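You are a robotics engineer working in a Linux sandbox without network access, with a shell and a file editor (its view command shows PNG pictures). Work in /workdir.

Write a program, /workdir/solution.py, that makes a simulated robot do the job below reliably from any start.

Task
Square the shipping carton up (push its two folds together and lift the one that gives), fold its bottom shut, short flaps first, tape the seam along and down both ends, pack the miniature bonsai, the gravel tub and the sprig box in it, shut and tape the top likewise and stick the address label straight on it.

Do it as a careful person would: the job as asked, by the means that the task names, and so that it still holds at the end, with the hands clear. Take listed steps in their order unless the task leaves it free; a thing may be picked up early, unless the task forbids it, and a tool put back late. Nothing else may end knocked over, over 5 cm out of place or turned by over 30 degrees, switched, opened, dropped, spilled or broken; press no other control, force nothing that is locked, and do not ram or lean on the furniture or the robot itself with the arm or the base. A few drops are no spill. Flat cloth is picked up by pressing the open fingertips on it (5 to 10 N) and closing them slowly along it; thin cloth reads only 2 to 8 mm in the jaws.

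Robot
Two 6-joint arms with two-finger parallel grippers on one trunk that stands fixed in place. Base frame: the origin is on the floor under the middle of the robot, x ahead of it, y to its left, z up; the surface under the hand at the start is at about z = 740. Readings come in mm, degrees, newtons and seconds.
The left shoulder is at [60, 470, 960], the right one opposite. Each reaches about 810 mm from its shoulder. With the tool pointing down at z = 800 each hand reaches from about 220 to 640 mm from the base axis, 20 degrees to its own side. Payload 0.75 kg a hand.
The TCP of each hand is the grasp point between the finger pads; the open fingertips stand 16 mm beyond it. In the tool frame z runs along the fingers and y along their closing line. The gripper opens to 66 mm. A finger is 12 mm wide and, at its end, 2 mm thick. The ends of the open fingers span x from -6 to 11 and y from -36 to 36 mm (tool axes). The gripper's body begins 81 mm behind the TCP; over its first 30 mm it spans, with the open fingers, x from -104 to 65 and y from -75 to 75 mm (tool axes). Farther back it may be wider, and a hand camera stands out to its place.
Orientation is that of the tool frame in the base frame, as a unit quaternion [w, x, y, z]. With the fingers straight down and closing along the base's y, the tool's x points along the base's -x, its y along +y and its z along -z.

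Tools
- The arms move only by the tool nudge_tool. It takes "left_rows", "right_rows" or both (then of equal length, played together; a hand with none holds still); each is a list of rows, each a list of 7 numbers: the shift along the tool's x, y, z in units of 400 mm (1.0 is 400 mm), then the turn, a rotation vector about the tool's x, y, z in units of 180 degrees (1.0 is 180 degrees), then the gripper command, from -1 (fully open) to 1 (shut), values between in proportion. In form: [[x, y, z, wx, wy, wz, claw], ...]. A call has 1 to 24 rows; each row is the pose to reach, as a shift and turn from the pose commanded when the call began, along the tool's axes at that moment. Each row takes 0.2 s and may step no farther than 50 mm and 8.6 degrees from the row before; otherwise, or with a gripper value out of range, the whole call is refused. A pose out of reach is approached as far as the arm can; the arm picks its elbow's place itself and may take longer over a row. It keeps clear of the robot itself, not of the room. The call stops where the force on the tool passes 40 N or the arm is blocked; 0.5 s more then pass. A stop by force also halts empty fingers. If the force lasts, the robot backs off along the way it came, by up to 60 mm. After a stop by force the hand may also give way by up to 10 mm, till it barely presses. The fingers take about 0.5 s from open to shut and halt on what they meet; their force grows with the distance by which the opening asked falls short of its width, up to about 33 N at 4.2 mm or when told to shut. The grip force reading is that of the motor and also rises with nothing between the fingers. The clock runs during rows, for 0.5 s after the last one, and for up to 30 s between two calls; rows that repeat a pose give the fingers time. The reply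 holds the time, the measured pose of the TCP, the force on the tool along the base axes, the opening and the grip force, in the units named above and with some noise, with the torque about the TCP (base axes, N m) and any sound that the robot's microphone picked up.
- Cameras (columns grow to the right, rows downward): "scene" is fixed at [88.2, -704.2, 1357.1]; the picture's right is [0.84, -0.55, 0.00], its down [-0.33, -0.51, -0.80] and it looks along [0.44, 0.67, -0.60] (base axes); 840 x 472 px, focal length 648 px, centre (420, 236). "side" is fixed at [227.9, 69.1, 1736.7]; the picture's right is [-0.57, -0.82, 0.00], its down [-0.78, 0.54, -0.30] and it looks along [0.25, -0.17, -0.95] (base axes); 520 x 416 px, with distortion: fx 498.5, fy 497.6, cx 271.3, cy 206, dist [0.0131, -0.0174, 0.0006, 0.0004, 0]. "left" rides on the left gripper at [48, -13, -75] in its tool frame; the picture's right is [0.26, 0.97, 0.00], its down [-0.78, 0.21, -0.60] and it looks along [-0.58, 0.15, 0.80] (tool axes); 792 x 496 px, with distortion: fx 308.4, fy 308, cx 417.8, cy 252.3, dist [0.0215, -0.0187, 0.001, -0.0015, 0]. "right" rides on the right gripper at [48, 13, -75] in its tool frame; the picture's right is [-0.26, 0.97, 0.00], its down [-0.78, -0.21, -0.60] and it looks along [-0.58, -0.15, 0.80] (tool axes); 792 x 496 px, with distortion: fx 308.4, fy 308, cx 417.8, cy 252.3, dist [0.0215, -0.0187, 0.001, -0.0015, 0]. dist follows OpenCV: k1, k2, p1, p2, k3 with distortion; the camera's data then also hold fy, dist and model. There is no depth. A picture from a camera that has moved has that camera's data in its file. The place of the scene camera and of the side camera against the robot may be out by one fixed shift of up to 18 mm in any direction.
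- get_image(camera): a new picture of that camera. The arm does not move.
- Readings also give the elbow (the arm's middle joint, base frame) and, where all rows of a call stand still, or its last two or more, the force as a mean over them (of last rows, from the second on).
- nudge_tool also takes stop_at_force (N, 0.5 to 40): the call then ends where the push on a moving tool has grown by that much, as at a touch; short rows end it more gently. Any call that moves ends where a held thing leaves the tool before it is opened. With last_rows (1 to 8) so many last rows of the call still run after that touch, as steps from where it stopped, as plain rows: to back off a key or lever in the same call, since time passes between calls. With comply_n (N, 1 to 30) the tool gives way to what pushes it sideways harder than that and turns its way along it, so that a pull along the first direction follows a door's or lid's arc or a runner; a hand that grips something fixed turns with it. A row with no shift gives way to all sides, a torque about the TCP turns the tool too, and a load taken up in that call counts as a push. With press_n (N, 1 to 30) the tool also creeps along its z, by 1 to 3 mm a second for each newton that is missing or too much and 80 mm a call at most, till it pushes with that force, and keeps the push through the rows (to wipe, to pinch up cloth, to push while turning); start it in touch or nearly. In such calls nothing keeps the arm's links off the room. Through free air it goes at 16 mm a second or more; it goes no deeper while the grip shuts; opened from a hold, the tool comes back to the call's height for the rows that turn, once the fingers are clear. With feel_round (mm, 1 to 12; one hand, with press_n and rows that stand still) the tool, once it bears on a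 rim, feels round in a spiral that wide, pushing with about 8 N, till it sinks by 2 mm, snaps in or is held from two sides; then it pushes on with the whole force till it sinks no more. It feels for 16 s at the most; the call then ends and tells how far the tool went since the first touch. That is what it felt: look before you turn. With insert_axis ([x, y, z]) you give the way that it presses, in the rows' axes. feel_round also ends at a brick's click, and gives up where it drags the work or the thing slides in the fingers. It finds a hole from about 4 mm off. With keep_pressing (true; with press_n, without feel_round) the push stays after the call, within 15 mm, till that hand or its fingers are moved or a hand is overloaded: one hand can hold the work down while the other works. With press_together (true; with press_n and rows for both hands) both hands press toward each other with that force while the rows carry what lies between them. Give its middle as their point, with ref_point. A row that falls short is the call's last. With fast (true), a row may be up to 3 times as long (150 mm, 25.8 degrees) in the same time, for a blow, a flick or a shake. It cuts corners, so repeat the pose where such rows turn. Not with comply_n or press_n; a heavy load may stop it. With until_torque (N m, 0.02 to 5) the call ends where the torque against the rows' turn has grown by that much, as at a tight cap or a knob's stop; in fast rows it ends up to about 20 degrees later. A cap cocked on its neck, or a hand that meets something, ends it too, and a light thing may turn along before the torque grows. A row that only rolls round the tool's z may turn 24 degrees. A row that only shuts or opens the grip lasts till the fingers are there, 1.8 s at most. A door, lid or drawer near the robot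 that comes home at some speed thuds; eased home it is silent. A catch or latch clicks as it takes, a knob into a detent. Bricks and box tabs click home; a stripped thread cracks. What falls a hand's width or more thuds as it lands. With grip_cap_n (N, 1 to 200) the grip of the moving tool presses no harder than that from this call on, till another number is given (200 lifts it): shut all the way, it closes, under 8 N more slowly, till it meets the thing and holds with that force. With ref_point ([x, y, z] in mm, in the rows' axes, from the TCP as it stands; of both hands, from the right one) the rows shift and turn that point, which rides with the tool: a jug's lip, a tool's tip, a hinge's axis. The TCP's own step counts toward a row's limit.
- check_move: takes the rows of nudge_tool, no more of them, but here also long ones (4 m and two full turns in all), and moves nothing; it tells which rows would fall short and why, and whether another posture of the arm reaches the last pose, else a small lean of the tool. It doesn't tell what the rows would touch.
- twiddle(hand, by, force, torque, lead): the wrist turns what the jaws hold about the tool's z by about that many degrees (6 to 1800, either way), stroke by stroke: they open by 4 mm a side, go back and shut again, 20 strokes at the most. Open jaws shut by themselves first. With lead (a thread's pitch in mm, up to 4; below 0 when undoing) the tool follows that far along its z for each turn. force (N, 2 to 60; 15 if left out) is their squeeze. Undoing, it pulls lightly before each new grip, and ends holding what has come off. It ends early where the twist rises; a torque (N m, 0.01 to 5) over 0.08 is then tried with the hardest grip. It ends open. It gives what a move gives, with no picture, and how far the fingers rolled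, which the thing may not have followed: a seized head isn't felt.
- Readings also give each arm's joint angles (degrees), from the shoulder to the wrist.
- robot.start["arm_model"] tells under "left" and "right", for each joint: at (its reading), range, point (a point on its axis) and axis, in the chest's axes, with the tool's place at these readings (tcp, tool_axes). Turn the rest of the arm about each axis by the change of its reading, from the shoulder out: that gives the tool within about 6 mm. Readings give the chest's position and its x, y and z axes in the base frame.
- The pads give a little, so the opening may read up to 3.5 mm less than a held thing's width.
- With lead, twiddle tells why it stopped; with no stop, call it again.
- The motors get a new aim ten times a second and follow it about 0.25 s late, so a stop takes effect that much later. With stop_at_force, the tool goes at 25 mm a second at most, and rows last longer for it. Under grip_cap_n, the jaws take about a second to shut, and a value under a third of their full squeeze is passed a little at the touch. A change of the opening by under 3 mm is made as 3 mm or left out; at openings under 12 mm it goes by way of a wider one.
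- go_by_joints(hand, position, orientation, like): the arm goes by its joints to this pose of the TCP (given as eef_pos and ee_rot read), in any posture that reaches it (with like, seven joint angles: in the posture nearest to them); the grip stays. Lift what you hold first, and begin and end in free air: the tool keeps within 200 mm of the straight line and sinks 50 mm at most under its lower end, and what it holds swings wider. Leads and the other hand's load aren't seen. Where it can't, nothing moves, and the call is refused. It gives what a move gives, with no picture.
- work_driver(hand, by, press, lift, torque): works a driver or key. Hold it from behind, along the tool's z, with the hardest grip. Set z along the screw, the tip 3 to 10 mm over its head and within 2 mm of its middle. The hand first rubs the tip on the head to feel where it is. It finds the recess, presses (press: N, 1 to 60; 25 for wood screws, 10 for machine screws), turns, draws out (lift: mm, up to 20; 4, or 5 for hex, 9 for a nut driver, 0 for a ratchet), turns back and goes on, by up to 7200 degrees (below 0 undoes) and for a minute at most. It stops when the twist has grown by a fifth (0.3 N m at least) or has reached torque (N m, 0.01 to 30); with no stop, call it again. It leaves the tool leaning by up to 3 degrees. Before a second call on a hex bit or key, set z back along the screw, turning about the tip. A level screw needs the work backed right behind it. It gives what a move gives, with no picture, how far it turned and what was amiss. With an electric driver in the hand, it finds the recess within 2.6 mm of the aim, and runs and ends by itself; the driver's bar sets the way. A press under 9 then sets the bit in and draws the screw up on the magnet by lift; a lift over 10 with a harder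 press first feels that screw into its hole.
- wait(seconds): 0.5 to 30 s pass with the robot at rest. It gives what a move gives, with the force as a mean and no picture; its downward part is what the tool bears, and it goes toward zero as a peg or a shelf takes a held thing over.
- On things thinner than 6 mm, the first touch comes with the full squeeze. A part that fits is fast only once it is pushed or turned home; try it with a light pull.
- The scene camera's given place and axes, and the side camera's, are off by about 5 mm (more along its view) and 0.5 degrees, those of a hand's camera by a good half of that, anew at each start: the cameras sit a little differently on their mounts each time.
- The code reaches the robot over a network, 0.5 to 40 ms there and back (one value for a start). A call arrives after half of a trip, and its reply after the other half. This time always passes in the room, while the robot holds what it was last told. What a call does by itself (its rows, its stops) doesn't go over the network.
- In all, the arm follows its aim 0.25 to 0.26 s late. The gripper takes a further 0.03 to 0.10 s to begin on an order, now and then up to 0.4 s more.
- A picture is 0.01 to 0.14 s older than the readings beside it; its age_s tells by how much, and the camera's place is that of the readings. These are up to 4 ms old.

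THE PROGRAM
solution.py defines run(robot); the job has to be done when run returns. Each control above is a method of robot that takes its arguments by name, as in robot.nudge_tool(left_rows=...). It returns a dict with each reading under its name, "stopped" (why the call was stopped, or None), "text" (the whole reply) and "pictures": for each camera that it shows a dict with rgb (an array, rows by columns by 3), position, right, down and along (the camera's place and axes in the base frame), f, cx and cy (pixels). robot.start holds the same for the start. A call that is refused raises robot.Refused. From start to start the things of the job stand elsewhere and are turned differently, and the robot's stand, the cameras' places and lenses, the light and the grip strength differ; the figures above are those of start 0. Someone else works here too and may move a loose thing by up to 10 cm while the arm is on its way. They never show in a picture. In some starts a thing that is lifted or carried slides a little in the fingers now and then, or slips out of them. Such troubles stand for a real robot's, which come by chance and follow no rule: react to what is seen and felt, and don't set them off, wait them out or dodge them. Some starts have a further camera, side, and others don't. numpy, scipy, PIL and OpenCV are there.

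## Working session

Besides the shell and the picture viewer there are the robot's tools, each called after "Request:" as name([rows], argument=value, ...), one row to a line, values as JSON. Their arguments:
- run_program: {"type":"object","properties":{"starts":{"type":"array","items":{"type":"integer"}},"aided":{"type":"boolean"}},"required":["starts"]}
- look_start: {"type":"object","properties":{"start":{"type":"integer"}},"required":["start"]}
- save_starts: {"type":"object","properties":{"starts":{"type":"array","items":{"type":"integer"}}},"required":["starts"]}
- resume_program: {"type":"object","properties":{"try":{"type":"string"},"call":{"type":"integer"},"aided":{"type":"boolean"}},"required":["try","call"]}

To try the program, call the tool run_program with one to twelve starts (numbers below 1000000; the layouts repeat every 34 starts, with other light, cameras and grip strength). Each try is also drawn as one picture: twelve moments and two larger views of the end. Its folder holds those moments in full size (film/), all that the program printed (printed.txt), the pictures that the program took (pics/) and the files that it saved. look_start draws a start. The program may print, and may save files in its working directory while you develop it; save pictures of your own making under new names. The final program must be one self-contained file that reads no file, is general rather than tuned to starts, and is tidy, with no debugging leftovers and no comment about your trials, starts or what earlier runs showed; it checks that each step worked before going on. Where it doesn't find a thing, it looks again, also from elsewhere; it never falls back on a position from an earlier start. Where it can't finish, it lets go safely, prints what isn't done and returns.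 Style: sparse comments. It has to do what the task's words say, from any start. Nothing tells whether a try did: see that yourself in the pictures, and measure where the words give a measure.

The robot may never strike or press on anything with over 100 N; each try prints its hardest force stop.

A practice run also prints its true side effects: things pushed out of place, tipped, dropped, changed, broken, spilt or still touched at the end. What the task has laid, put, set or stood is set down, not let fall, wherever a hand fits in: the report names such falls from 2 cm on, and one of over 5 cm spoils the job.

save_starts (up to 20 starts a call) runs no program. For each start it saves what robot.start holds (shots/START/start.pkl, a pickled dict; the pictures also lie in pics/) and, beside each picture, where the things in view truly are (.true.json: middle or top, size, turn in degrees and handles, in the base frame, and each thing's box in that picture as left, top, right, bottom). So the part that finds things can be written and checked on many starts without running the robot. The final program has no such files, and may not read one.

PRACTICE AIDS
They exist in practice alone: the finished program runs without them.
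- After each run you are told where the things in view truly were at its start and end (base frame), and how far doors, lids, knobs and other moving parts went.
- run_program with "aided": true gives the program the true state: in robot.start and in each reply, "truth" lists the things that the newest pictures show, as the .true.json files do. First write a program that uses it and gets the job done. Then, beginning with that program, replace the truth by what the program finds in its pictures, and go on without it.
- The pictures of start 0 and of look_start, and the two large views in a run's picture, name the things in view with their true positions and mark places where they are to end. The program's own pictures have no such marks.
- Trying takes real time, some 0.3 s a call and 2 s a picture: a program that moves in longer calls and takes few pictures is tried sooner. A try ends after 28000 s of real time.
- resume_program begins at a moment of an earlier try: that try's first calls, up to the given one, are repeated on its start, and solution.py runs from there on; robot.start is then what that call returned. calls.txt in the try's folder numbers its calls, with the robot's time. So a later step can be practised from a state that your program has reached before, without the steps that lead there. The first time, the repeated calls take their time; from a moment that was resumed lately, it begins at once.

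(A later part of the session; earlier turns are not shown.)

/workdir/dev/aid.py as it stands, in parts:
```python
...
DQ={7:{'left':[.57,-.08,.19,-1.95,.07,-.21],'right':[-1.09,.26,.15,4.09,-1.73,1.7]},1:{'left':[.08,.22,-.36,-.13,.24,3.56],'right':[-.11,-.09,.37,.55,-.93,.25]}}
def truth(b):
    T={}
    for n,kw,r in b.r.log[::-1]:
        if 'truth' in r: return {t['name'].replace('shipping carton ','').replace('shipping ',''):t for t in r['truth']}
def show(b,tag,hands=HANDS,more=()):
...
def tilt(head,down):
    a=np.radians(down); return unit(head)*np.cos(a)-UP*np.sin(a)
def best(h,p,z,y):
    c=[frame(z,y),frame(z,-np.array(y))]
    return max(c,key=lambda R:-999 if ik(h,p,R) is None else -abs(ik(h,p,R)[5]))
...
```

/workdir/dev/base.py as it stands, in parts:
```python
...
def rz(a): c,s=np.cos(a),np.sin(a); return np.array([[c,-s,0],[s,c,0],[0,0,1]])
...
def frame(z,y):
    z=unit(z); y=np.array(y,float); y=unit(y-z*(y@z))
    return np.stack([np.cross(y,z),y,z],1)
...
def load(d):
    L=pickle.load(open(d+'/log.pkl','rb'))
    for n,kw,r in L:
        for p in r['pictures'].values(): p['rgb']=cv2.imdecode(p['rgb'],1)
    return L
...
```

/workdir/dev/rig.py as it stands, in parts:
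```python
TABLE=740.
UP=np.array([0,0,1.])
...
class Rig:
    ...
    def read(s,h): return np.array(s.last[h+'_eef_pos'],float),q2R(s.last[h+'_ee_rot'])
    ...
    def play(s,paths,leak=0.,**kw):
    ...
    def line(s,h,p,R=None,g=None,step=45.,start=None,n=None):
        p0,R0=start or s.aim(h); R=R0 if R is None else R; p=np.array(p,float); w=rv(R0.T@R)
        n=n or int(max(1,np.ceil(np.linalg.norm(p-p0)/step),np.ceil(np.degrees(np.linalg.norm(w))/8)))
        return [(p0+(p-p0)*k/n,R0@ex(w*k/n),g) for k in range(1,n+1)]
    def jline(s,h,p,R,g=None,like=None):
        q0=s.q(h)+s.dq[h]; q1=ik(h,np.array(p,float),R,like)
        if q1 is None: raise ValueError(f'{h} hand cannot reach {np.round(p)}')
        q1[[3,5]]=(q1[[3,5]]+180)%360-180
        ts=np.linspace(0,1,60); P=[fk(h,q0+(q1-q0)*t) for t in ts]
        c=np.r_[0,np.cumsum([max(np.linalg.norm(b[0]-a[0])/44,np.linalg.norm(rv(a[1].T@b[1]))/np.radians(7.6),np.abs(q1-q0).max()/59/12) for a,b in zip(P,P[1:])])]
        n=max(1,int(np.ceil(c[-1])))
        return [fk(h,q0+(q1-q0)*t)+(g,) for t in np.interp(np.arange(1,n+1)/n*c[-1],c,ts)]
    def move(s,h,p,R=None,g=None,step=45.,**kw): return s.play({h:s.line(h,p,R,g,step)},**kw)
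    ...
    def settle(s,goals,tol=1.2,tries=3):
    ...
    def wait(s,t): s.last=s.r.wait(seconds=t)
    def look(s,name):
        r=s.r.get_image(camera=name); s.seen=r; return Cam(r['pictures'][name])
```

Request:
resume_program(try="009_start7", call=47, aided=true)

```text
start 7: the program ran to its end; ended at 65 s after 8 calls; force stops 0; side effects: post gun is still touched; picture: runs/013_start7/film.png
truly, at the start (base frame, mm): shipping carton middle [450.0, -55.0, 742.0], turned -90.0 degrees; miniature bonsai middle [456.0, 315.0, 783.0], turned -162.0 degrees; shipping carton inside top [400.0, -55.0, 818.0], turned -90.0 degrees; gravel tub middle [312.0, 283.0, 771.0], turned 174.0 degrees; sprig box middle [315.0, 152.0, 757.0], turned -12.0 degrees; address label middle [555.0, 220.0, 815.0], turned -90.0 degrees; shipping carton front bottom flap middle [356.0, -55.0, 742.0], turned to 0.0 degrees (shut 90.0, open 0.0); shipping carton left bottom flap middle [360.0, -20.0, 748.0], turned to 0.0 degrees (shut 90.0, open 0.0); shipping carton back bottom flap middle [356.0, -205.0, 751.0], turned to 0.0 degrees (shut 90.0, open 0.0); shipping carton left wall middle [450.0, -20.0, 748.0], turned to 2.0 degrees (shut 90.0, open 0.0); shipping carton back wall middle [450.0, -205.0, 751.0], turned to 178.0 degrees (shut 90.0, open 0.0); label feeder middle [581.0, 220.0, 777.0], turned -90.0 degrees; shipping carton left top flap middle [540.0, -20.0, 748.0], turned to 0.0 degrees (shut 90.0, open 0.0); shipping carton front top flap middle [544.0, -55.0, 742.0], turned to 0.0 degrees (shut 90.0, open 0.0); shipping carton back top flap middle [544.0, -205.0, 751.0], turned to 0.0 degrees (shut 90.0, open 0.0); red tape gun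 middle [464.0, -456.0, 769.0], turned 10.0 degrees
truly, at the end (base frame, mm): shipping carton middle [449.0, -54.0, 742.0], turned -90.0 degrees; miniature bonsai middle [456.0, 315.0, 783.0], turned -162.0 degrees; shipping carton inside top [399.0, -55.0, 818.0], turned -90.0 degrees; gravel tub middle [312.0, 283.0, 771.0], turned 174.0 degrees; sprig box middle [315.0, 152.0, 757.0], turned -12.0 degrees; address label middle [555.0, 220.0, 815.0], turned -90.0 degrees; red tape gun middle [396.0, -29.0, 966.0], turned -1.0 degrees; shipping carton left bottom flap middle [358.0, -20.0, 748.0], turned to 0.0 degrees (shut 90.0, open 0.0); shipping carton left wall middle [448.0, -19.0, 748.0], turned to 2.0 degrees (shut 90.0, open 0.0); shipping carton front bottom flap middle [355.0, -55.0, 742.0], turned to 0.0 degrees (shut 90.0, open 0.0); label feeder middle [581.0, 220.0, 777.0], turned -90.0 degrees; shipping carton left top flap middle [538.0, -18.0, 748.0], turned to 0.0 degrees (shut 90.0, open 0.0); shipping carton front top flap middle [542.0, -53.0, 742.0], turned to 0.0 degrees (shut 90.0, open 0.0); shipping carton back bottom flap middle [356.0, -205.0, 751.0], turned to 0.0 degrees (shut 90.0, open 0.0); shipping carton back wall middle [450.0, -204.0, 751.0], turned to 178.0 degrees (shut 90.0, open 0.0); shipping carton back top flap middle [544.0, -203.0, 751.0], turned to 0.0 degrees (shut 90.0, open 0.0)
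truly, parts that move: shipping carton front bottom flap turns from 90 (shut) to 0 (open) degrees: 0 at the start, 0 to 0 on the way, 0 at the end; shipping carton left bottom flap turns from 90 (shut) to 0 (open) degrees: 0 at the start, 0 to 0 on the way, 0 at the end; shipping carton back bottom flap turns from 90 (shut) to 0 (open) degrees: 0 at the start, 0 to 0 on the way, 0 at the end; shipping carton left wall turns from 90 (shut) to 0 (open) degrees: 2 at the start, 2 to 2 on the way, 2 at the end; shipping carton back wall turns from 90 (shut) to 0 (open) degrees: 178 at the start, 178 to 178 on the way, 178 at the end; shipping carton left top flap turns from 90 (shut) to 0 (open) degrees: 0 at the start, 0 to 0 on the way, 0 at the end; shipping carton front top flap turns from 90 (shut) to 0 (open) degrees: 0 at the start, 0 to 0 on the way, 0 at the end; shipping carton back top flap turns from 90 (shut) to 0 (open) degrees: 0 at the start, 0 to 0 on the way, 0 at the end
```

```bash
cd /workdir && ./last | cut -c1-160; ./mo left 4 420 240,0,640,280 -8:
```

```text
/workdir/runs/013_start7
phi70 #2 r:[ 437.  -22. 1031.] e[ 2. -1.  9.] F[-4. -4. -6.] o22 | kw178 lw2 C[449 -54 742] y-90 t0 red tape gun[473 -28 984] y3.0 t91 
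down #4 r:[442. -18. 959.] e[ 7.  2. 15.] F[-1. -1.  0.] o22 | kw178 lw2 C[449 -54 742] y-90 t0 red tape gun[478 -24 913] y3.0 t91 
pull #6 r:[368. -18. 959.] e[12.  3. 15.] F[4. 3. 2.] o22 | kw178 lw2 C[449 -54 742] y-90 t0 red tape gun[405 -24 913] y4.0 t92 
lift #8 r:[ 361.  -21. 1013.] e[ 5. -1. -9.] F[-0. -0. -7.] o22 | kw178 lw2 C[449 -54 742] y-90 t0 red tape gun[396 -29 966] y-1.0 t90 
right hand cannot reach [534. -21. 996.]
right hand cannot reach [ 548. -121.  936.]
right joint limit [ 13.  73.  20.  67. 108. 141.]
/workdir/runs/013_start7 2 (294, 840, 3)
```

View /workdir/tmp/m.png

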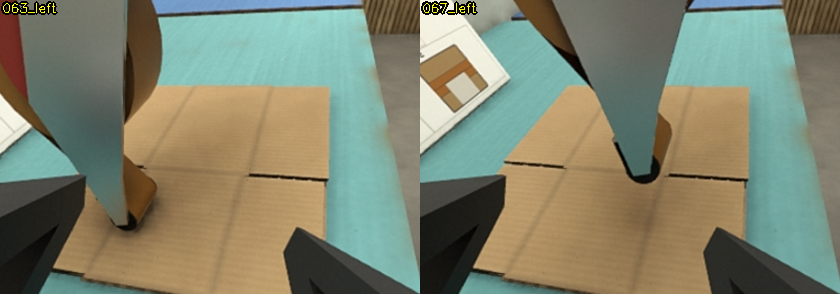

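```bash
cd /workdir && cat dev/x_sq.py; for d in runs/00[5-8]*; do echo $d; head -c 900 $d/out.txt; done; python3 - <<'E'
import json,glob,numpy as np
np.set_printoptions(suppress=True,linewidth=200,precision=0)
import pickle
for s in range(34):
    T={}
    for f in glob.glob(f'shots/{s}/pics/*.true.json'):
        j=json.load(open(f)); j=j if isinstance(j,list) else j.get('things',j)
        for t in j: T[t['name']]=t
    o=f'{s:2d}'
    for n,k in(('shipping carton','C'),('red tape gun','G'),('miniature bonsai','B'),('gravel tub','T'),('sprig box','S'),('address label','L'),('label feeder','F'),('leaflet','K')):
        t=next((T[m] for m in T if m==n or (k in'GK' and n.split()[-1] in m)),None)
        o+=f" {k}({t['centre'][0]:.0f},{t['centre'][1]:.0f}"+(f",{t['yaw']:.0f})" if k not in 'BT' else ')') if t else f' {k}-'
    print(o)
E
```

```text
def tilt(head,down): 
    a=np.radians(down); return unit(head)*np.cos(a)-UP*np.sin(a)
def main(b):
    b.dq={h:np.array(v) for h,v in DQ[7].items()}
    c=np.array([450,-55,TABLE]); d=np.array([0,-1.,0]); v=np.array([1.,0,0])
    zl=tilt(d,45); RL=frame(zl,v)
    if margin(ik('left',c-d*130+UP*20,RL,b.q('left')))<10: RL=frame(zl,-v)
    print(RL[:,0])
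    zr=tilt(-d,45); RR=frame(zr,np.cross(v,zr))
    for R in (RR,RR@rz(np.pi)): print(ik('right',c+d*270+UP*20,R,b.q('right')),R[:,0])
    for R in (RL,RL@rz(np.pi)): print(ik('left',c-d*130+UP*20,R,b.q('left')),R[:,0])
    if RR[0,0]>0: RR=RR@rz(np.pi)
    gap=24.
    low=-np.sign(RR[2,1])*RR[:,1]
    tipR=low*(gap/2+2)+zr*16
    tipL=zl*16+RL[:,0]*(11 if RL[2,0]<0 else -6)
    pl=c-d*135-tipL; pr=c+d*285-tipR
    b.play({'left':b.jline('left',pl+UP*100,RL,66),'right':b.jline('right',pr+UP*100,RR,gap)},leak=.5)
    b.play({'left':b.line('left',pl+UP*15),'right':b.line('right',pr+UP*15)})
    b.settle({'left':(pl+UP*15,RL),'right':(pr+UP*15,RR)}); show(b,'above')
    for h,p in(('left',pl),('right',pr)):
        for k in range(8):
            b.move(h,p+UP*(9-3*k)); show(b,'down',[h])
        b.move(h,p)
    b.look('left'); b.look('right'); b.look('scene')
    b.play({'left':b.line('left',pl+d*14,step=5),'right':b.line('right',pr-d*35,step=5)}); show(b,'in')
    b.look('left'); b.look('right'); b.look('scene')
    def at(a):
        a=np.radians(a); F=c+d*(110+150*np.cos(a))+UP*(3+150*np.sin(a))
        return F-zr*8
    for a0,a1 in((4,10),(10,20),(20,40),(40,60),(60,80),(80,90),(90,100),(100,110),(110,120)):
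        b.play({'right':[(at(a),RR,None) for a in np.linspace(a0,a1,5)]}); show(b,f'a{a1}')
        if a1 in(20,60,90,120): b.look('scene'); b.look('right')
    b.move('right',at(120)-zr*120,step=15); show(b,'off')
    for k in range(3): b.wait(3); show(b,'wait')
    b.move('left',pl-zl*100+UP*30); b.look('scene'); show(b,'end')
runs/005_start7
runs/006_start7
runs/007_start7
runs/008_start7
 0 C(378,-83,-62) G- B(362,198) T(288,104) S(497,205,128) L(607,207,-89) F(633,208,-89) K-
 1 C(423,-92,-95) G- B(360,124) T(374,203) S(256,223,-92) L(505,170,-90) F- K-
 2 C(450,-105,-90) G- B(560,51) T(445,232) S(323,105,-154) L(555,170,-90) F(581,170,-90) K-
 3 C(404,-180,-64) G- B(388,240) T(504,5) S(349,26,-28) L(603,113,-83) F(629,116,-83) K-
 4 C(409,-143,-81) G- B(468,251) T(618,220) S(481,154,-13) L(660,109,-91) F- K-
 5 C(497,-161,-99) G- B(454,189) T(326,96) S(446,62,128) L(578,71,-73) F(603,79,-73) K-
 6 C(355,-157,-102) G- B(377,239) T(410,136) S(400,27,110) L(513,216,-109) F(537,207,-109) K-
 7 C(450,-55,-90) G(464,-456,10) B(456,315) T(312,283) S(315,152,-12) L(555,220,-90) F(581,220,-90) K-
 8 C(420,-168,-91) G- B(497,26) T(311,-4) S(422,232,98) L(531,196,-62) F- K-
 9 C(361,-144,-88) G- B(442,59) T(336,252) S(340,126,-158) L(506,202,-100) F(531,197,-100) K-
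10 C(461,-112,-60) G- B(484,85) T(493,175) S(387,175,-105) L(647,114,-65) F(670,125,-65) K-
11 C(500,-5,-90) G- B(369,172) T(516,314) S(372,273,162) L(605,270,-90) F(631,270,-90) K-
12 C(382,-193,-58) G- B(443,36) T(455,123) S(337,117,-10) L(597,153,-120) F- K-
13 C(502,-24,-97) G(586,-394,0) B(481,183) T(566,172) S(383,285,50) L(536,313,-61) F(559,326,-61) K-
14 C(476,-144,-72) G- B(618,-74) T(438,86) S(326,23,-81) L(595,84,-74) F(620,91,-74) K-
15 C(394,-117,-85) G- B(432,63) T(539,153) S(383,191,101) L(660,99,-98) F- K-
16 C(483,-194,-93) G- B(435,8) T(527,232) S(350,42,79) L(572,60,-103) F(597,54,-103) K-
17 C(447,-139,-84) G- B(419,225) T(459,75) S(343,60,-38) L(575,217,-86) F(601,219,-86) K-
18 C(408,-123,-68) G- B(354,69) T(439,98) S(338,218,-15) L(605,147,-89) F- K-
19 C(380,-149,-91) G- B(410,76) T(343,211) S(312,47,-175) L(599,128,-83) F(625,131,-83) K-
20 C(399,-115,-92) G- B(368,59) T(308,211) S(483,254,20) L(588,173,-88) F(614,174,-88) K(701,-170,-94)
21 C(356,-76,-74) G- B(344,296) T(379,194) S(469,278,100) L(562,233,-82) F(588,236,-82) K-
22 C(357,-119,-101) G- B(310,230) T(318,88) S(412,191,-7) L(557,115,-105) F(582,108,-105) K(720,-235,-95)
23 C(471,-132,-77) G- B(326,75) T(458,290) S(354,254,-112) L(598,164,-89) F(624,165,-89) K-
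24 C(405,-145,-79) G- B(573,261) T(466,97) S(371,109,163) L(585,114,-114) F- K-
25 C(444,-36,-66) G- B(597,117) T(386,292) S(349,172,-178) L(587,261,-111) F- K-
26 C(536,-219,-94) G- B(299,-10) T(360,81) S(495,-29,-11) L(547,102,-93) F(573,101,-93) K-
27 C(405,-197,-90) G- B(561,-34) T(317,118) S(378,-8,18) L(496,87,-81) F(522,91,-81) K-
28 C(397,-230,-93) G- B(422,-22) T(349,168) S(312,10,-19) L(589,32,-102) F(614,27,-102) K-
29 C(416,-97,-96) G- B(385,78) T(288,58) S(320,242,75) L(555,220,-90) F(581,220,-90) K-
30 C(472,-110,-62) G- B(386,195) T(453,99) S(310,-11,-109) L(574,124,-118) F(597,112,-118) K-
31 C(509,-148,-102) G- B(559,267) T(400,54) S(517,74,-148) L(673,162,-81) F- K-
32 C- G- B(324,-3) T(474,196) S(419,4,110) L(578,82,-74) F(603,89,-74) K-
33 C- G- B(438,100) T(361,270) S(332,74,-133) L(558,158,-83) F(584,161,-83) K-head: cannot open 'runs/005_start7/out.txt' for reading: No such file or directory
head: cannot open 'runs/006_start7/out.txt' for reading: No such file or directory
head: cannot open 'runs/007_start7/out.txt' for reading: No such file or directory
head: cannot open 'runs/008_start7/out.txt' for reading: No such file or directory
```

```bash
cd /workdir && cat > dev/x_sq.py <<'E'
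def main(b):
    b.dq={h:np.array(v) for h,v in DQ[7].items()}
    c=np.array([418,-55,TABLE]); d=np.array([0,-1.,0]); v=np.array([1.,0,0])
    zl=tilt(d,50); RL=frame(zl,v)
    if RL[2,0]>0: RL=frame(zl,-v)
    zr=tilt(-d,50); RR=frame(zr,np.cross(v,zr))
    if RR[0,0]>0: RR=RR@rz(np.pi)
    gap=24.
    low=-np.sign(RR[2,1])*RR[:,1]
    tipR=low*(gap/2+2)+zr*16
    tipL=zl*16+RL[:,0]*11
    pl=c-d*130-tipL; pr=c+d*272-tipR
    b.play({'left':b.jline('left',pl+UP*100,RL,66),'right':b.jline('right',pr+UP*100,RR,gap)},leak=.5)
    b.play({'left':b.line('left',pl+UP*20),'right':b.line('right',pr+UP*20)})
    b.settle({'left':(pl+UP*20,RL),'right':(pr+UP*20,RR)}); show(b,'above')
    b.play({'left':b.line('left',pl-UP*6,step=8),'right':b.line('right',pr-UP*6,step=8)}); show(b,'down'); print(pl,pr)
    b.look('left'); b.look('right')
    b.play({'left':b.line('left',pl+d*14-UP*4,step=5),'right':b.line('right',pr-d*26-UP*3,step=5)}); show(b,'in')
    b.look('left'); b.look('right'); b.look('scene')
    def at(a):
        a=np.radians(a); F=c+d*(110+150*np.cos(a))+UP*(3+150*np.sin(a))
        return F-zr*4-d*8*np.cos(a)
    for a0,a1 in((4,10),(10,20),(20,40),(40,60),(60,80),(80,90),(90,100),(100,110),(110,120)):
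        b.play({'right':[(at(a),RR,None) for a in np.linspace(a0,a1,5)]}); show(b,f'a{a1}')
        if a1 in(20,60,90,120): b.look('scene'); b.look('right')
    b.play({'right':[(at(a),RR,None) for a in np.linspace(120,90,8)]}); show(b,'back90'); b.look('scene'); show(b,'back90')
    b.move('right',at(90)-zr*120,step=15); b.look('scene'); show(b,'off')
    for k in range(3): b.wait(3);b.look('scene'); show(b,'wait')
    b.move('left',pl-zl*100+UP*30); b.look('scene'); show(b,'end')
E
./mk dev/x_sq.py
```

```text
(no output)
```

Request:
run_program(starts=[7], aided=true)

```text
start 7: the program ran to its end; ended at 40 s after 41 calls; force stops 1, the hardest at 40 N; side effects: post carton right is still touched; picture: runs/014_start7/film.png
truly, at the start (base frame, mm): shipping carton middle [450.0, -55.0, 742.0], turned -90.0 degrees; miniature bonsai middle [456.0, 315.0, 783.0], turned -162.0 degrees; shipping carton inside top [400.0, -55.0, 818.0], turned -90.0 degrees; gravel tub middle [312.0, 283.0, 771.0], turned 174.0 degrees; sprig box middle [315.0, 152.0, 757.0], turned -12.0 degrees; address label middle [555.0, 220.0, 815.0], turned -90.0 degrees; shipping carton front bottom flap middle [356.0, -55.0, 742.0], turned to 0.0 degrees (shut 90.0, open 0.0); shipping carton left bottom flap middle [360.0, -20.0, 748.0], turned to 0.0 degrees (shut 90.0, open 0.0); shipping carton back bottom flap middle [356.0, -205.0, 751.0], turned to 0.0 degrees (shut 90.0, open 0.0); shipping carton left wall middle [450.0, -20.0, 748.0], turned to 2.0 degrees (shut 90.0, open 0.0); shipping carton back wall middle [450.0, -205.0, 751.0], turned to 178.0 degrees (shut 90.0, open 0.0); label feeder middle [581.0, 220.0, 777.0], turned -90.0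 degrees; shipping carton left top flap middle [540.0, -20.0, 748.0], turned to 0.0 degrees (shut 90.0, open 0.0); shipping carton front top flap middle [544.0, -55.0, 742.0], turned to 0.0 degrees (shut 90.0, open 0.0); shipping carton back top flap middle [544.0, -205.0, 751.0], turned to 0.0 degrees (shut 90.0, open 0.0); red tape gun middle [464.0, -456.0, 769.0], turned 10.0 degrees
truly, at the end (base frame, mm): shipping carton middle [454.0, -31.0, 803.0], turned -91.0 degrees; miniature bonsai middle [456.0, 315.0, 783.0], turned -162.0 degrees; shipping carton inside top [405.0, 13.0, 867.0], turned -91.0 degrees; gravel tub middle [312.0, 283.0, 771.0], turned 174.0 degrees; sprig box middle [315.0, 152.0, 757.0], turned -12.0 degrees; address label middle [555.0, 220.0, 815.0], turned -90.0 degrees; shipping carton right wall middle [452.0, -182.0, 910.0], turned to 2.0 degrees (shut 90.0, open 0.0); shipping carton right bottom flap middle [362.0, -181.0, 910.0], turned to 0.6 degrees (shut 90.0, open 0.0); shipping carton back wall middle [453.0, -150.0, 895.0], turned to 178.0 degrees (shut 90.0, open 0.0); shipping carton back bottom flap middle [359.0, -148.0, 896.0], turned to -0.3 degrees (shut 90.0, open 0.0); shipping carton right top flap middle [542.0, -183.0, 910.0], turned to -0.0 degrees (shut 90.0, open 0.0); shipping carton back top flap middle [546.0, -151.0, 895.0], turned to 0.0 degrees (shut 90.0, open 0.0); label feeder middle [581.0, 220.0, 777.0], turned -90.0 degrees; shipping carton left wall middle [454.0, 2.0, 789.0], turned to 2.0 degrees (shut 90.0, open 0.0); shipping carton left bottom flap middle [365.0, 3.0, 789.0], turned to 0.5 degrees (shut 90.0, open 0.0); shipping carton left top flap middle [544.0, 1.0, 789.0], turned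 to 0.0 degrees (shut 90.0, open 0.0)
truly, parts that move: shipping carton front bottom flap turns from 90 (shut) to 0 (open) degrees: 0 at the start, -1.3 to 0 on the way, -0.2 at the end; shipping carton left bottom flap turns from 90 (shut) to 0 (open) degrees: 0 at the start, 0 to 1.6 on the way, 0.5 at the end; shipping carton back bottom flap turns from 90 (shut) to 0 (open) degrees: 0 at the start, -0.3 to 0 on the way, -0.3 at the end; shipping carton left wall turns from 90 (shut) to 0 (open) degrees: 2 at the start, 2 to 2 on the way, 2 at the end; shipping carton back wall turns from 90 (shut) to 0 (open) degrees: 178 at the start, 178 to 178 on the way, 178 at the end; shipping carton left top flap turns from 90 (shut) to 0 (open) degrees: 0 at the start, 0 to 0 on the way, 0 at the end; shipping carton front top flap turns from 90 (shut) to 0 (open) degrees: 0 at the start, 0 to 0 on the way, -0 at the end; shipping carton back top flap turns from 90 (shut) to 0 (open) degrees: 0 at the start, 0 to 0 on the way, 0 at the end
```

```bash
cd /workdir && ./last | cut -c1-200; ./mo scene 4 420 - 1:9
```

```text
/workdir/runs/014_start7
above #5 l:[417.  77. 777.] e[0. 0. 0.] F[-2.  2.  0.] o66 r:[ 415. -328.  778.] e[0. 0. 0.] F[-0.  0. -2.] o24 | kw178 lw2 C[450 -55 742] y-90 t0 
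down #6 l:[416.  78. 759.] e[-2.  1.  6.] F[-10.   9.  12.] o65 r:[ 421. -326.  763.] e[ 3. -0.  7.] F[-2.  0.  1.] o24 | kw178 lw2 C[450 -55 742] y-90 t0 
[418.   76.9 759.3] [ 418.  -326.6  761.3]
in #9 l:[425.  71. 759.] e[7. 8. 4.] F[-4.  8.  6.] o66 r:[ 421. -307.  762.] e[ 3. -7.  4.] F[-2. -4. -1.] o24 | kw178 lw2 rw2 C[451 -51 742] y-90 t0 
a10 #13 l:[425.  70. 759.] e[7. 8. 4.] F[-3.  5.  5.] o66 r:[ 423. -308.  773.] e[ 5. -1.  1.] F[ 3. -1. -4.] o24 | kw178 lw2 rw2 C[452 -52 745] y-90 t2 
a20 #14 l:[425.  70. 759.] e[7. 7. 4.] F[-4.  7.  6.] o66 r:[ 423. -307.  797.] e[ 5. -5. -1.] F[ 2. -2. -4.] o24 | kw178 lw2 rw2 C[452 -52 752] y-90 t5 
a40 #17 l:[425.  70. 759.] e[7. 7. 4.] F[-4.  6.  5.] o66 r:[ 420. -282.  840.] e[ 2. -5. -2.] F[-0. -3. -3.] o24 | kw178 lw2 rw2 C[451 -50 769] y-90 t15 
a60 #18 l:[425.  70. 759.] e[7. 7. 4.] F[-4.  8.  8.] o66 r:[ 423. -254.  874.] e[  6. -15.  -2.] F[-2. -8.  1.] o25 | kw178 lw2 rw2 C[452 -45 783] y-90 t22 
a80 #21 l:[427.  72. 759.] e[9. 9. 4.] F[-3.  6.  7.] o66 r:[ 427. -207.  900.] e[  9. -15.   6.] F[ 1. -4.  0.] o25 | kw178 lw2 rw2 C[455 -37 797] y-90 t30 
  ! stopped in row 5 (right hand): the held thing left the tool; the commanded pose is now the measured one
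a90 #22 l:[431.  75. 760.] e[13. 12.  4.] F[0. 1. 1.] o66 r:[ 437. -200.  905.] e[0. 0. 0.] F[-0. -1.  1.] o24 | kw178 lw2 rw2 C[460 -32 799] y-89 t31 {'stopped': 'stopped in row 5 (right hand): the h
a100 #25 l:[443.  90. 759.] e[25. 27.  4.] F[-1. 13.  9.] o66 r:[ 452. -188.  902.] e[ 35. -44.   8.] F[ -3. -25.  14.] o26 | kw178 fb-1 lb1 lw2 rw2 C[472 -18 798] y-89 t31 
  ! stopped in row 5 (right hand): the arm was blocked; the commanded pose is now the measured one
a110 #26 l:[448.  95. 759.] e[30. 33.  4.] F[ 2. -1. -0.] o66 r:[ 460. -173.  902.] e[0. 0. 0.] F[3. 2. 1.] o26 | kw178 fb-1 lb1 lw2 rw2 C[485 -22 801] y-89 t33 {'stopped': 'stopped in row 5 (right ha
  ! stopped in row 6 (right hand): the force on the tool passed its limit at 40 N (the readings are from after the stop); the commanded pose is now the measured one
a120 #27 l:[453. 103. 760.] e[35. 41.  5.] F[-2.  3.  4.] o66 r:[ 467. -155.  901.] e[0. 0. 0.] F[ 2. -0.  1.] o26 | kw178 fb-1 lb1 lw2 rw2 C[484  -2 801] y-87 t33 {'stopped': 'stopped in row 6 (right
back90 #30 l:[454. 104. 761.] e[36. 42.  6.] F[1. 0. 1.] o66 r:[ 419. -163.  899.] e[1. 4. 3.] F[3. 3. 0.] o26 | kw178 lw2 C[458 -13 801] y-92 t33 
back90 #31 l:[454. 104. 761.] e[36. 42.  6.] F[1. 0. 1.] o66 r:[ 419. -163.  899.] e[1. 4. 3.] F[3. 3. 0.] o26 | kw178 lw2 C[458 -13 801] y-92 t33 
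  ! stopped in row 4 (right hand): the held thing left the tool; the commanded pose is now the measured one
off #33 l:[454. 104. 761.] e[35. 42.  5.] F[-1.  0.  0.] o66 r:[ 418. -198.  927.] e[0. 0. 0.] F[-3. -2. -1.] o23 | kw178 lw2 C[454 -31 803] y-91 t34 {'stopped': 'stopped in row 4 (right hand): the he
wait #35 l:[454. 104. 761.] e[35. 42.  6.] F[0. 1. 0.] o66 r:[ 418. -198.  927.] e[0. 0. 0.] F[-3. -1. -0.] o23 | kw178 lw2 C[454 -31 803] y-91 t34 
wait #37 l:[454. 104. 761.] e[36. 41.  6.] F[ 0.  0. -0.] o66 r:[ 418. -198.  927.] e[0. 0. 0.] F[-2. -1.  0.] o23 | kw178 lw2 C[454 -31 803] y-91 t34 
wait #39 l:[454. 104. 761.] e[36. 41.  6.] F[ 0. -0.  1.] o66 r:[ 418. -198.  927.] e[0. 0. 0.] F[-1. -1.  0.] o23 | kw178 lw2 C[454 -31 803] y-91 t34 
end #41 l:[447. 180. 867.] e[29. 39.  1.] F[ 4. -2. -1.] o66 r:[ 418. -198.  927.] e[0. 0. 0.] F[-1. -1. -0.] o23 | kw178 lw2 C[454 -31 803] y-91 t34 
/workdir/runs/014_start7 8 (472, 1680, 3)
```

View /workdir/tmp/m.png

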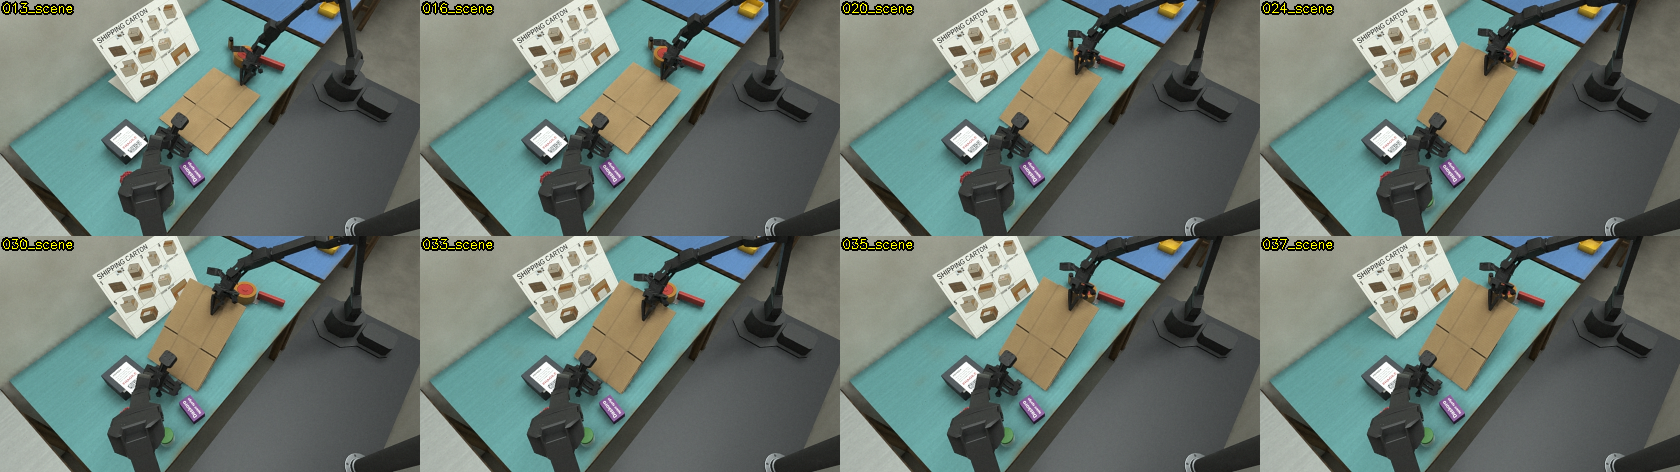

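```bash
cd /workdir && cat > dev/x_sq.py <<'E'
def main(b):
    b.dq={h:np.array(v) for h,v in DQ[7].items()}
    c=np.array([445,-55,TABLE]); d=np.array([0,-1.,0]); v=np.array([1.,0,0])
    zl=tilt(d,58); RL=frame(zl,np.cross(v,zl))
    if RL[0,0]>0: RL=RL@rz(np.pi)
    zr=tilt(-d,82); RR=best('right',c+d*270+UP*20,zr,v); print(RR[:,0])
    sx=np.sign(RR[:,0]@-d)
    tipR=zr*16+RR[:,0]*sx*6
    tipL=zl*16
    pl=c-d*122-tipL+UP; pr=c+d*272-tipR+UP*4
    b.play({'left':b.jline('left',pl+UP*100,RL,0),'right':b.jline('right',pr+UP*100,RR,66)},leak=.5)
    b.play({'left':b.line('left',pl+UP*20),'right':b.line('right',pr+UP*20)})
    b.settle({'left':(pl+UP*20,RL),'right':(pr+UP*20,RR)}); show(b,'above')
    b.play({'left':b.line('left',pl-UP*5,step=8),'right':b.line('right',pr-UP*3,step=8)}); show(b,'down'); print(pl,pr)
    b.look('left'); b.look('right')
    def at(a):
        a=np.radians(a); return pr+d*(150*np.cos(a)-150-12)+UP*(150*np.sin(a)-5)
    for push in(10,18,26):
        b.play({'left':b.line('left',pl+d*(12+push)-UP*5,step=5),'right':b.line('right',at(2)-d*push,step=5)}); show(b,f'push{push}')
        for a in(5,9):
            b.move('right',at(a)-d*push,step=4); show(b,f'a{a}')
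        b.look('left'); b.look('right'); b.look('scene'); show(b,'seen')
        if truth(b)['back wall']['now']<175: break
    else: return
    for a in(15,25,40,60,80,90,100,110):
        push=max(0,push-6)
        b.play({'left':b.line('left',pl+d*(12+push)-UP*5,n=5),'right':b.line('right',at(a)-d*push,n=5)}); show(b,f'a{a}')
        if a in(25,60,90,110): b.look('scene')
    b.move('right',at(90)+UP*5,step=10); show(b,'back90')
    b.move('right',at(90)+d*40+UP*60,step=10); b.look('scene'); show(b,'off')
    for k in range(2): b.wait(4);b.look('scene'); show(b,'wait')
E
./mk dev/x_sq.py
```

```text
(no output)
```

Request:
run_program(starts=[7], aided=true)

```text
start 7: the program ran to its end; ended at 18 s after 26 calls; force stops 0; side effects: post carton is still touched; picture: runs/015_start7/film.png
truly, at the start (base frame, mm): shipping carton middle [450.0, -55.0, 742.0], turned -90.0 degrees; miniature bonsai middle [456.0, 315.0, 783.0], turned -162.0 degrees; shipping carton inside top [400.0, -55.0, 818.0], turned -90.0 degrees; gravel tub middle [312.0, 283.0, 771.0], turned 174.0 degrees; sprig box middle [315.0, 152.0, 757.0], turned -12.0 degrees; address label middle [555.0, 220.0, 815.0], turned -90.0 degrees; shipping carton front bottom flap middle [356.0, -55.0, 742.0], turned to 0.0 degrees (shut 90.0, open 0.0); shipping carton left bottom flap middle [360.0, -20.0, 748.0], turned to 0.0 degrees (shut 90.0, open 0.0); shipping carton back bottom flap middle [356.0, -205.0, 751.0], turned to 0.0 degrees (shut 90.0, open 0.0); shipping carton left wall middle [450.0, -20.0, 748.0], turned to 2.0 degrees (shut 90.0, open 0.0); shipping carton back wall middle [450.0, -205.0, 751.0], turned to 178.0 degrees (shut 90.0,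 open 0.0); label feeder middle [581.0, 220.0, 777.0], turned -90.0 degrees; shipping carton left top flap middle [540.0, -20.0, 748.0], turned to 0.0 degrees (shut 90.0, open 0.0); shipping carton front top flap middle [544.0, -55.0, 742.0], turned to 0.0 degrees (shut 90.0, open 0.0); shipping carton back top flap middle [544.0, -205.0, 751.0], turned to 0.0 degrees (shut 90.0, open 0.0); red tape gun middle [464.0, -456.0, 769.0], turned 10.0 degrees
truly, at the end (base frame, mm): shipping carton middle [456.0, -66.0, 743.0], turned -93.0 degrees; miniature bonsai middle [456.0, 315.0, 783.0], turned -162.0 degrees; shipping carton inside top [406.0, -65.0, 820.0], turned -93.0 degrees; gravel tub middle [312.0, 283.0, 771.0], turned 174.0 degrees; sprig box middle [315.0, 152.0, 757.0], turned -12.0 degrees; address label middle [555.0, 220.0, 815.0], turned -90.0 degrees; shipping carton right wall middle [446.0, -251.0, 743.0], turned to 2.0 degrees (shut 90.0, open 0.0); shipping carton left wall middle [458.0, -31.0, 750.0], turned to 2.0 degrees (shut 90.0, open 0.0); shipping carton back wall middle [448.0, -216.0, 750.0], turned to 178.0 degrees (shut 90.0, open 0.0); shipping carton right bottom flap middle [356.0, -246.0, 743.0], turned to -0.0 degrees (shut 90.0, open 0.0); shipping carton right top flap middle [536.0, -256.0, 743.0], turned to -0.0 degrees (shut 90.0, open 0.0); shipping carton left bottom flap middle [368.0, -26.0, 750.0], turned to 0.0 degrees (shut 90.0, open 0.0); shipping carton left top flap middle [548.0, -36.0, 750.0], turned to 0.0 degrees (shut 90.0, open 0.0); shipping carton back bottom flap middle [354.0, -211.0, 750.0], turned to 0.0 degrees (shut 90.0, open 0.0); shipping carton back top flap middle [542.0, -221.0, 750.0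], turned to 0.0 degrees (shut 90.0, open 0.0); shipping carton front bottom flap middle [362.0, -61.0, 743.0], turned to 0.0 degrees (shut 90.0, open 0.0)
truly, parts that move: shipping carton front bottom flap turns from 90 (shut) to 0 (open) degrees: 0 at the start, 0 to 0 on the way, 0 at the end; shipping carton left bottom flap turns from 90 (shut) to 0 (open) degrees: 0 at the start, 0 to 0 on the way, 0 at the end; shipping carton back bottom flap turns from 90 (shut) to 0 (open) degrees: 0 at the start, 0 to 0 on the way, 0 at the end; shipping carton left wall turns from 90 (shut) to 0 (open) degrees: 2 at the start, 2 to 2 on the way, 2 at the end; shipping carton back wall turns from 90 (shut) to 0 (open) degrees: 178 at the start, 178 to 178 on the way, 178 at the end; shipping carton left top flap turns from 90 (shut) to 0 (open) degrees: 0 at the start, 0 to 0 on the way, 0 at the end; shipping carton front top flap turns from 90 (shut) to 0 (open) degrees: 0 at the start, 0 to 0 on the way, 0 at the end; shipping carton back top flap turns from 90 (shut) to 0 (open) degrees: 0 at the start, 0 to 0 on the way, 0 at the end
```

```bash
cd /workdir && ./last | cut -c1-200; ./mo left,right,scene 4 420 - 3:15
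```

```text
/workdir/runs/015_start7
[ 0.  -1.  -0.1]
above #5 l:[444.  76. 773.] e[0. 0. 0.] F[ 2. -1.  0.] o0 r:[ 444. -337.  777.] e[0. 0. 0.] F[ 0. -0. -0.] o66 | kw178 lw2 C[450 -55 742] y-90 t0 
down #6 l:[443.  77. 755.] e[-2.  1.  5.] F[-7.  8. 11.] o0 r:[ 444. -338.  759.] e[-0. -3.  3.] F[-1. -0.  2.] o66 | kw178 lw2 C[450 -55 742] y-90 t0 
[445.   75.5 754.6] [ 445.  -335.2  759. ]
push10 #9 l:[452.  67. 755.] e[ 7. 13.  6.] F[-10.  14.  15.] o0 r:[ 444. -317.  761.] e[-1. -4.  2.] F[-3. -1.  1.] o66 | kw178 lw2 rw2 C[450 -55 742] y-90 t0 
a5 #10 l:[452.  66. 755.] e[ 7. 13.  6.] F[-10.  14.  13.] o0 r:[ 441. -317.  761.] e[-4. -5. -6.] F[ 1. -1. -2.] o66 | kw178 lw2 rw2 C[450 -55 742] y-90 t0 
a9 #11 l:[452.  66. 755.] e[ 7. 13.  6.] F[-10.  13.  14.] o0 r:[ 441. -316.  770.] e[-4. -4. -8.] F[ 0. -1. -3.] o66 | kw178 lw2 rw2 C[450 -55 742] y-90 t0 
seen #14 l:[452.  66. 755.] e[ 7. 13.  6.] F[-10.  13.  14.] o0 r:[ 441. -316.  770.] e[-4. -4. -8.] F[ 0. -1. -3.] o66 | kw178 lw2 rw2 C[450 -55 742] y-90 t0 
push18 #15 l:[456.  60. 755.] e[10. 15.  6.] F[-9. 13. 13.] o0 r:[ 445. -310.  762.] e[-0. -5.  3.] F[-2. -1.  1.] o66 | kw178 lw2 rw2 C[452 -61 745] y-91 t2 
a5 #16 l:[456.  60. 755.] e[11. 14.  6.] F[-9. 13. 12.] o0 r:[ 441. -310.  762.] e[-4. -5. -5.] F[-0. -0. -2.] o66 | kw178 lw2 rw2 C[453 -61 745] y-92 t2 
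a9 #17 l:[456.  60. 755.] e[11. 14.  6.] F[-8. 13. 13.] o0 r:[ 440. -308.  770.] e[-5. -4. -7.] F[ 0. -1. -2.] o66 | kw178 lw2 rw2 C[453 -61 743] y-92 t1 
seen #20 l:[456.  60. 755.] e[11. 14.  6.] F[-8. 13. 13.] o0 r:[ 440. -308.  770.] e[-5. -4. -7.] F[ 0. -1. -2.] o66 | kw178 lw2 rw2 C[453 -61 743] y-92 t1 
push26 #21 l:[458.  55. 755.] e[13. 17.  6.] F[-7. 13. 12.] o0 r:[ 444. -302.  762.] e[-1. -5.  3.] F[-3. -1.  2.] o66 | kw178 lw2 rw2 C[455 -66 745] y-92 t2 
a5 #22 l:[458.  54. 755.] e[13. 17.  6.] F[-7. 12. 12.] o0 r:[ 441. -302.  762.] e[-4. -5. -5.] F[-0.  0. -2.] o66 | kw178 lw2 rw2 C[456 -66 745] y-93 t2 
a9 #23 l:[458.  54. 755.] e[13. 17.  6.] F[-7. 14. 11.] o0 r:[ 440. -302.  770.] e[-5. -7. -7.] F[-0. -0. -2.] o66 | kw178 lw2 rw2 C[456 -66 743] y-93 t1 
seen #26 l:[458.  54. 755.] e[13. 17.  6.] F[-7. 14. 11.] o0 r:[ 440. -302.  770.] e[-5. -7. -7.] F[-0. -0. -2.] o66 | kw178 lw2 rw2 C[456 -66 743] y-93 t1 
/workdir/runs/015_start7 11 (789, 1680, 3)
```

View /workdir/tmp/m.png

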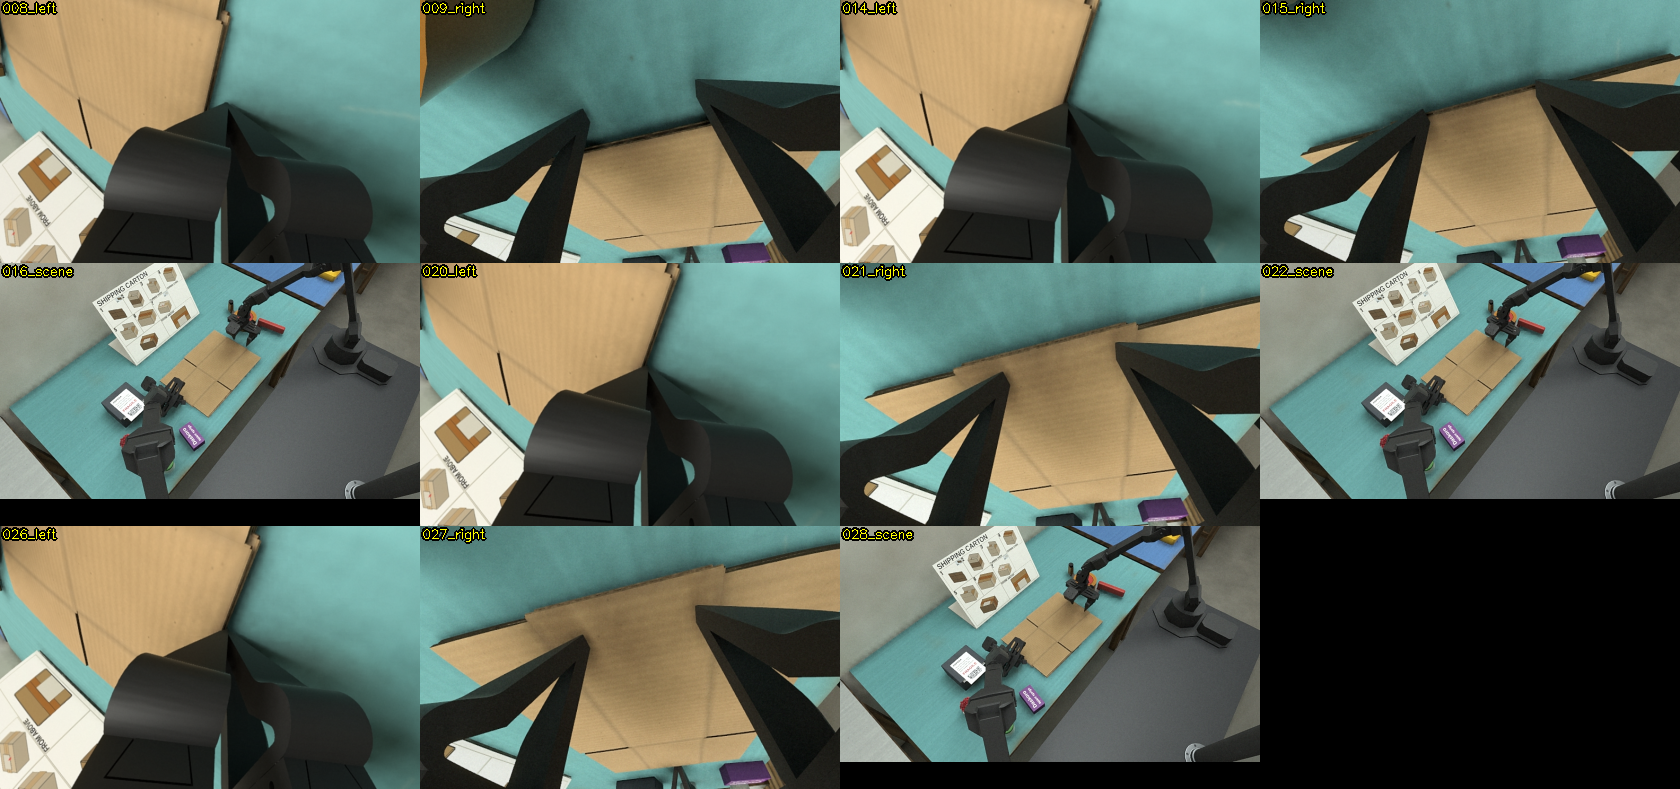

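```bash
cd /workdir && python3 - <<'E'
s=open('dev/x_sq.py').read()
s=s.replace("pl=c-d*122-tipL+UP; pr=c+d*272-tipR+UP*4","pl=c-d*116-tipL+UP; pr=c+d*268-tipR+UP*3")
s=s[:s.index("    b.look('left'); b.look('right')\n    def at")]+'''
    def at(a):
        a=np.radians(a); return pr+d*(150*np.cos(a)-150-14)+UP*(150*np.sin(a)-5-4)
    for push in(8,16,24,32):
        b.move('right',at(2)-d*push,step=4); show(b,f'push{push}')
        if push<16: continue
        for a in(5,8):
            b.move('right',at(a)-d*push,step=4); show(b,f'a{a}')
        b.look('left'); b.look('right'); show(b,'seen')
        if truth(b)['back wall']['now']<175: break
        b.move('right',at(2)-d*push,step=4)
    else: return
    for a in(15,25,40,60,80,90,100,110):
        push=max(0,push-6)
        b.play({'right':b.line('right',at(a)-d*push,n=5)}); show(b,f'a{a}')
        if a in(25,60,90,110): b.look('scene')
    b.move('right',at(90)+UP*5,step=10); show(b,'back90')
    b.move('right',at(90)+d*40+UP*60,step=10); b.look('scene'); show(b,'off')
    for k in range(2): b.wait(4);b.look('scene'); show(b,'wait')
'''
open('dev/x_sq.py','w').write(s)
E
./mk dev/x_sq.py
```

```text
(no output)
```

Request:
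run_program(starts=[7], aided=true)

```text
start 7: the program ran to its end; ended at 23 s after 25 calls; force stops 0; side effects: post carton back is still touched; post carton is still touched; picture: runs/016_start7/film.png
truly, at the start (base frame, mm): shipping carton middle [450.0, -55.0, 742.0], turned -90.0 degrees; miniature bonsai middle [456.0, 315.0, 783.0], turned -162.0 degrees; shipping carton inside top [400.0, -55.0, 818.0], turned -90.0 degrees; gravel tub middle [312.0, 283.0, 771.0], turned 174.0 degrees; sprig box middle [315.0, 152.0, 757.0], turned -12.0 degrees; address label middle [555.0, 220.0, 815.0], turned -90.0 degrees; shipping carton front bottom flap middle [356.0, -55.0, 742.0], turned to 0.0 degrees (shut 90.0, open 0.0); shipping carton left bottom flap middle [360.0, -20.0, 748.0], turned to 0.0 degrees (shut 90.0, open 0.0); shipping carton back bottom flap middle [356.0, -205.0, 751.0], turned to 0.0 degrees (shut 90.0, open 0.0); shipping carton left wall middle [450.0, -20.0, 748.0], turned to 2.0 degrees (shut 90.0, open 0.0); shipping carton back wall middle [450.0, -205.0, 751.0], turned to 178.0 degrees (shut 90.0, open 0.0); label feeder middle [581.0, 220.0, 777.0], turned -90.0 degrees; shipping carton left top flap middle [540.0, -20.0, 748.0], turned to 0.0 degrees (shut 90.0, open 0.0); shipping carton front top flap middle [544.0, -55.0, 742.0], turned to 0.0 degrees (shut 90.0, open 0.0); shipping carton back top flap middle [544.0, -205.0, 751.0], turned to 0.0 degrees (shut 90.0, open 0.0); red tape gun middle [464.0, -456.0, 769.0], turned 10.0 degrees
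truly, at the end (base frame, mm): shipping carton middle [452.0, -50.0, 743.0], turned -91.0 degrees; miniature bonsai middle [456.0, 315.0, 783.0], turned -162.0 degrees; shipping carton inside top [402.0, -51.0, 820.0], turned -91.0 degrees; gravel tub middle [312.0, 283.0, 771.0], turned 174.0 degrees; sprig box middle [315.0, 152.0, 757.0], turned -12.0 degrees; address label middle [555.0, 220.0, 815.0], turned -90.0 degrees; shipping carton right wall middle [449.0, -235.0, 743.0], turned to 2.0 degrees (shut 90.0, open 0.0); shipping carton left wall middle [452.0, -15.0, 750.0], turned to 2.0 degrees (shut 90.0, open 0.0); shipping carton back wall middle [450.0, -200.0, 750.0], turned to 178.0 degrees (shut 90.0, open 0.0); shipping carton left bottom flap middle [362.0, -14.0, 750.0], turned to 0.0 degrees (shut 90.0, open 0.0); shipping carton right top flap middle [539.0, -236.0, 743.0], turned to 0.1 degrees (shut 90.0, open 0.0); shipping carton right bottom flap middle [359.0, -234.0, 743.0], turned to -0.0 degrees (shut 90.0, open 0.0); shipping carton left top flap middle [542.0, -16.0, 750.0], turned to 0.0 degrees (shut 90.0, open 0.0); red tape gun middle [464.0, -456.0, 769.0], turned 10.0 degrees; shipping carton front bottom flap middle [358.0, -49.0, 743.0], turned to -0.0 degrees (shut 90.0, open 0.0); shipping carton back top flap middle [544.0, -201.0, 750.0], turned to 0.0 degrees (shut 90.0, open 0.0)
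truly, parts that move: shipping carton front bottom flap turns from 90 (shut) to 0 (open) degrees: 0 at the start, 0 to 0 on the way, -0 at the end; shipping carton left bottom flap turns from 90 (shut) to 0 (open) degrees: 0 at the start, 0 to 0 on the way, 0 at the end; shipping carton back bottom flap turns from 90 (shut) to 0 (open) degrees: 0 at the start, 0 to 0 on the way, 0 at the end; shipping carton left wall turns from 90 (shut) to 0 (open) degrees: 2 at the start, 2 to 2 on the way, 2 at the end; shipping carton back wall turns from 90 (shut) to 0 (open) degrees: 178 at the start, 178 to 178 on the way, 178 at the end; shipping carton left top flap turns from 90 (shut) to 0 (open) degrees: 0 at the start, 0 to 0 on the way, 0 at the end; shipping carton front top flap turns from 90 (shut) to 0 (open) degrees: 0 at the start, 0 to 0.1 on the way, 0.1 at the end; shipping carton back top flap turns from 90 (shut) to 0 (open) degrees: 0 at the start, 0 to 0 on the way, 0 at the end
```

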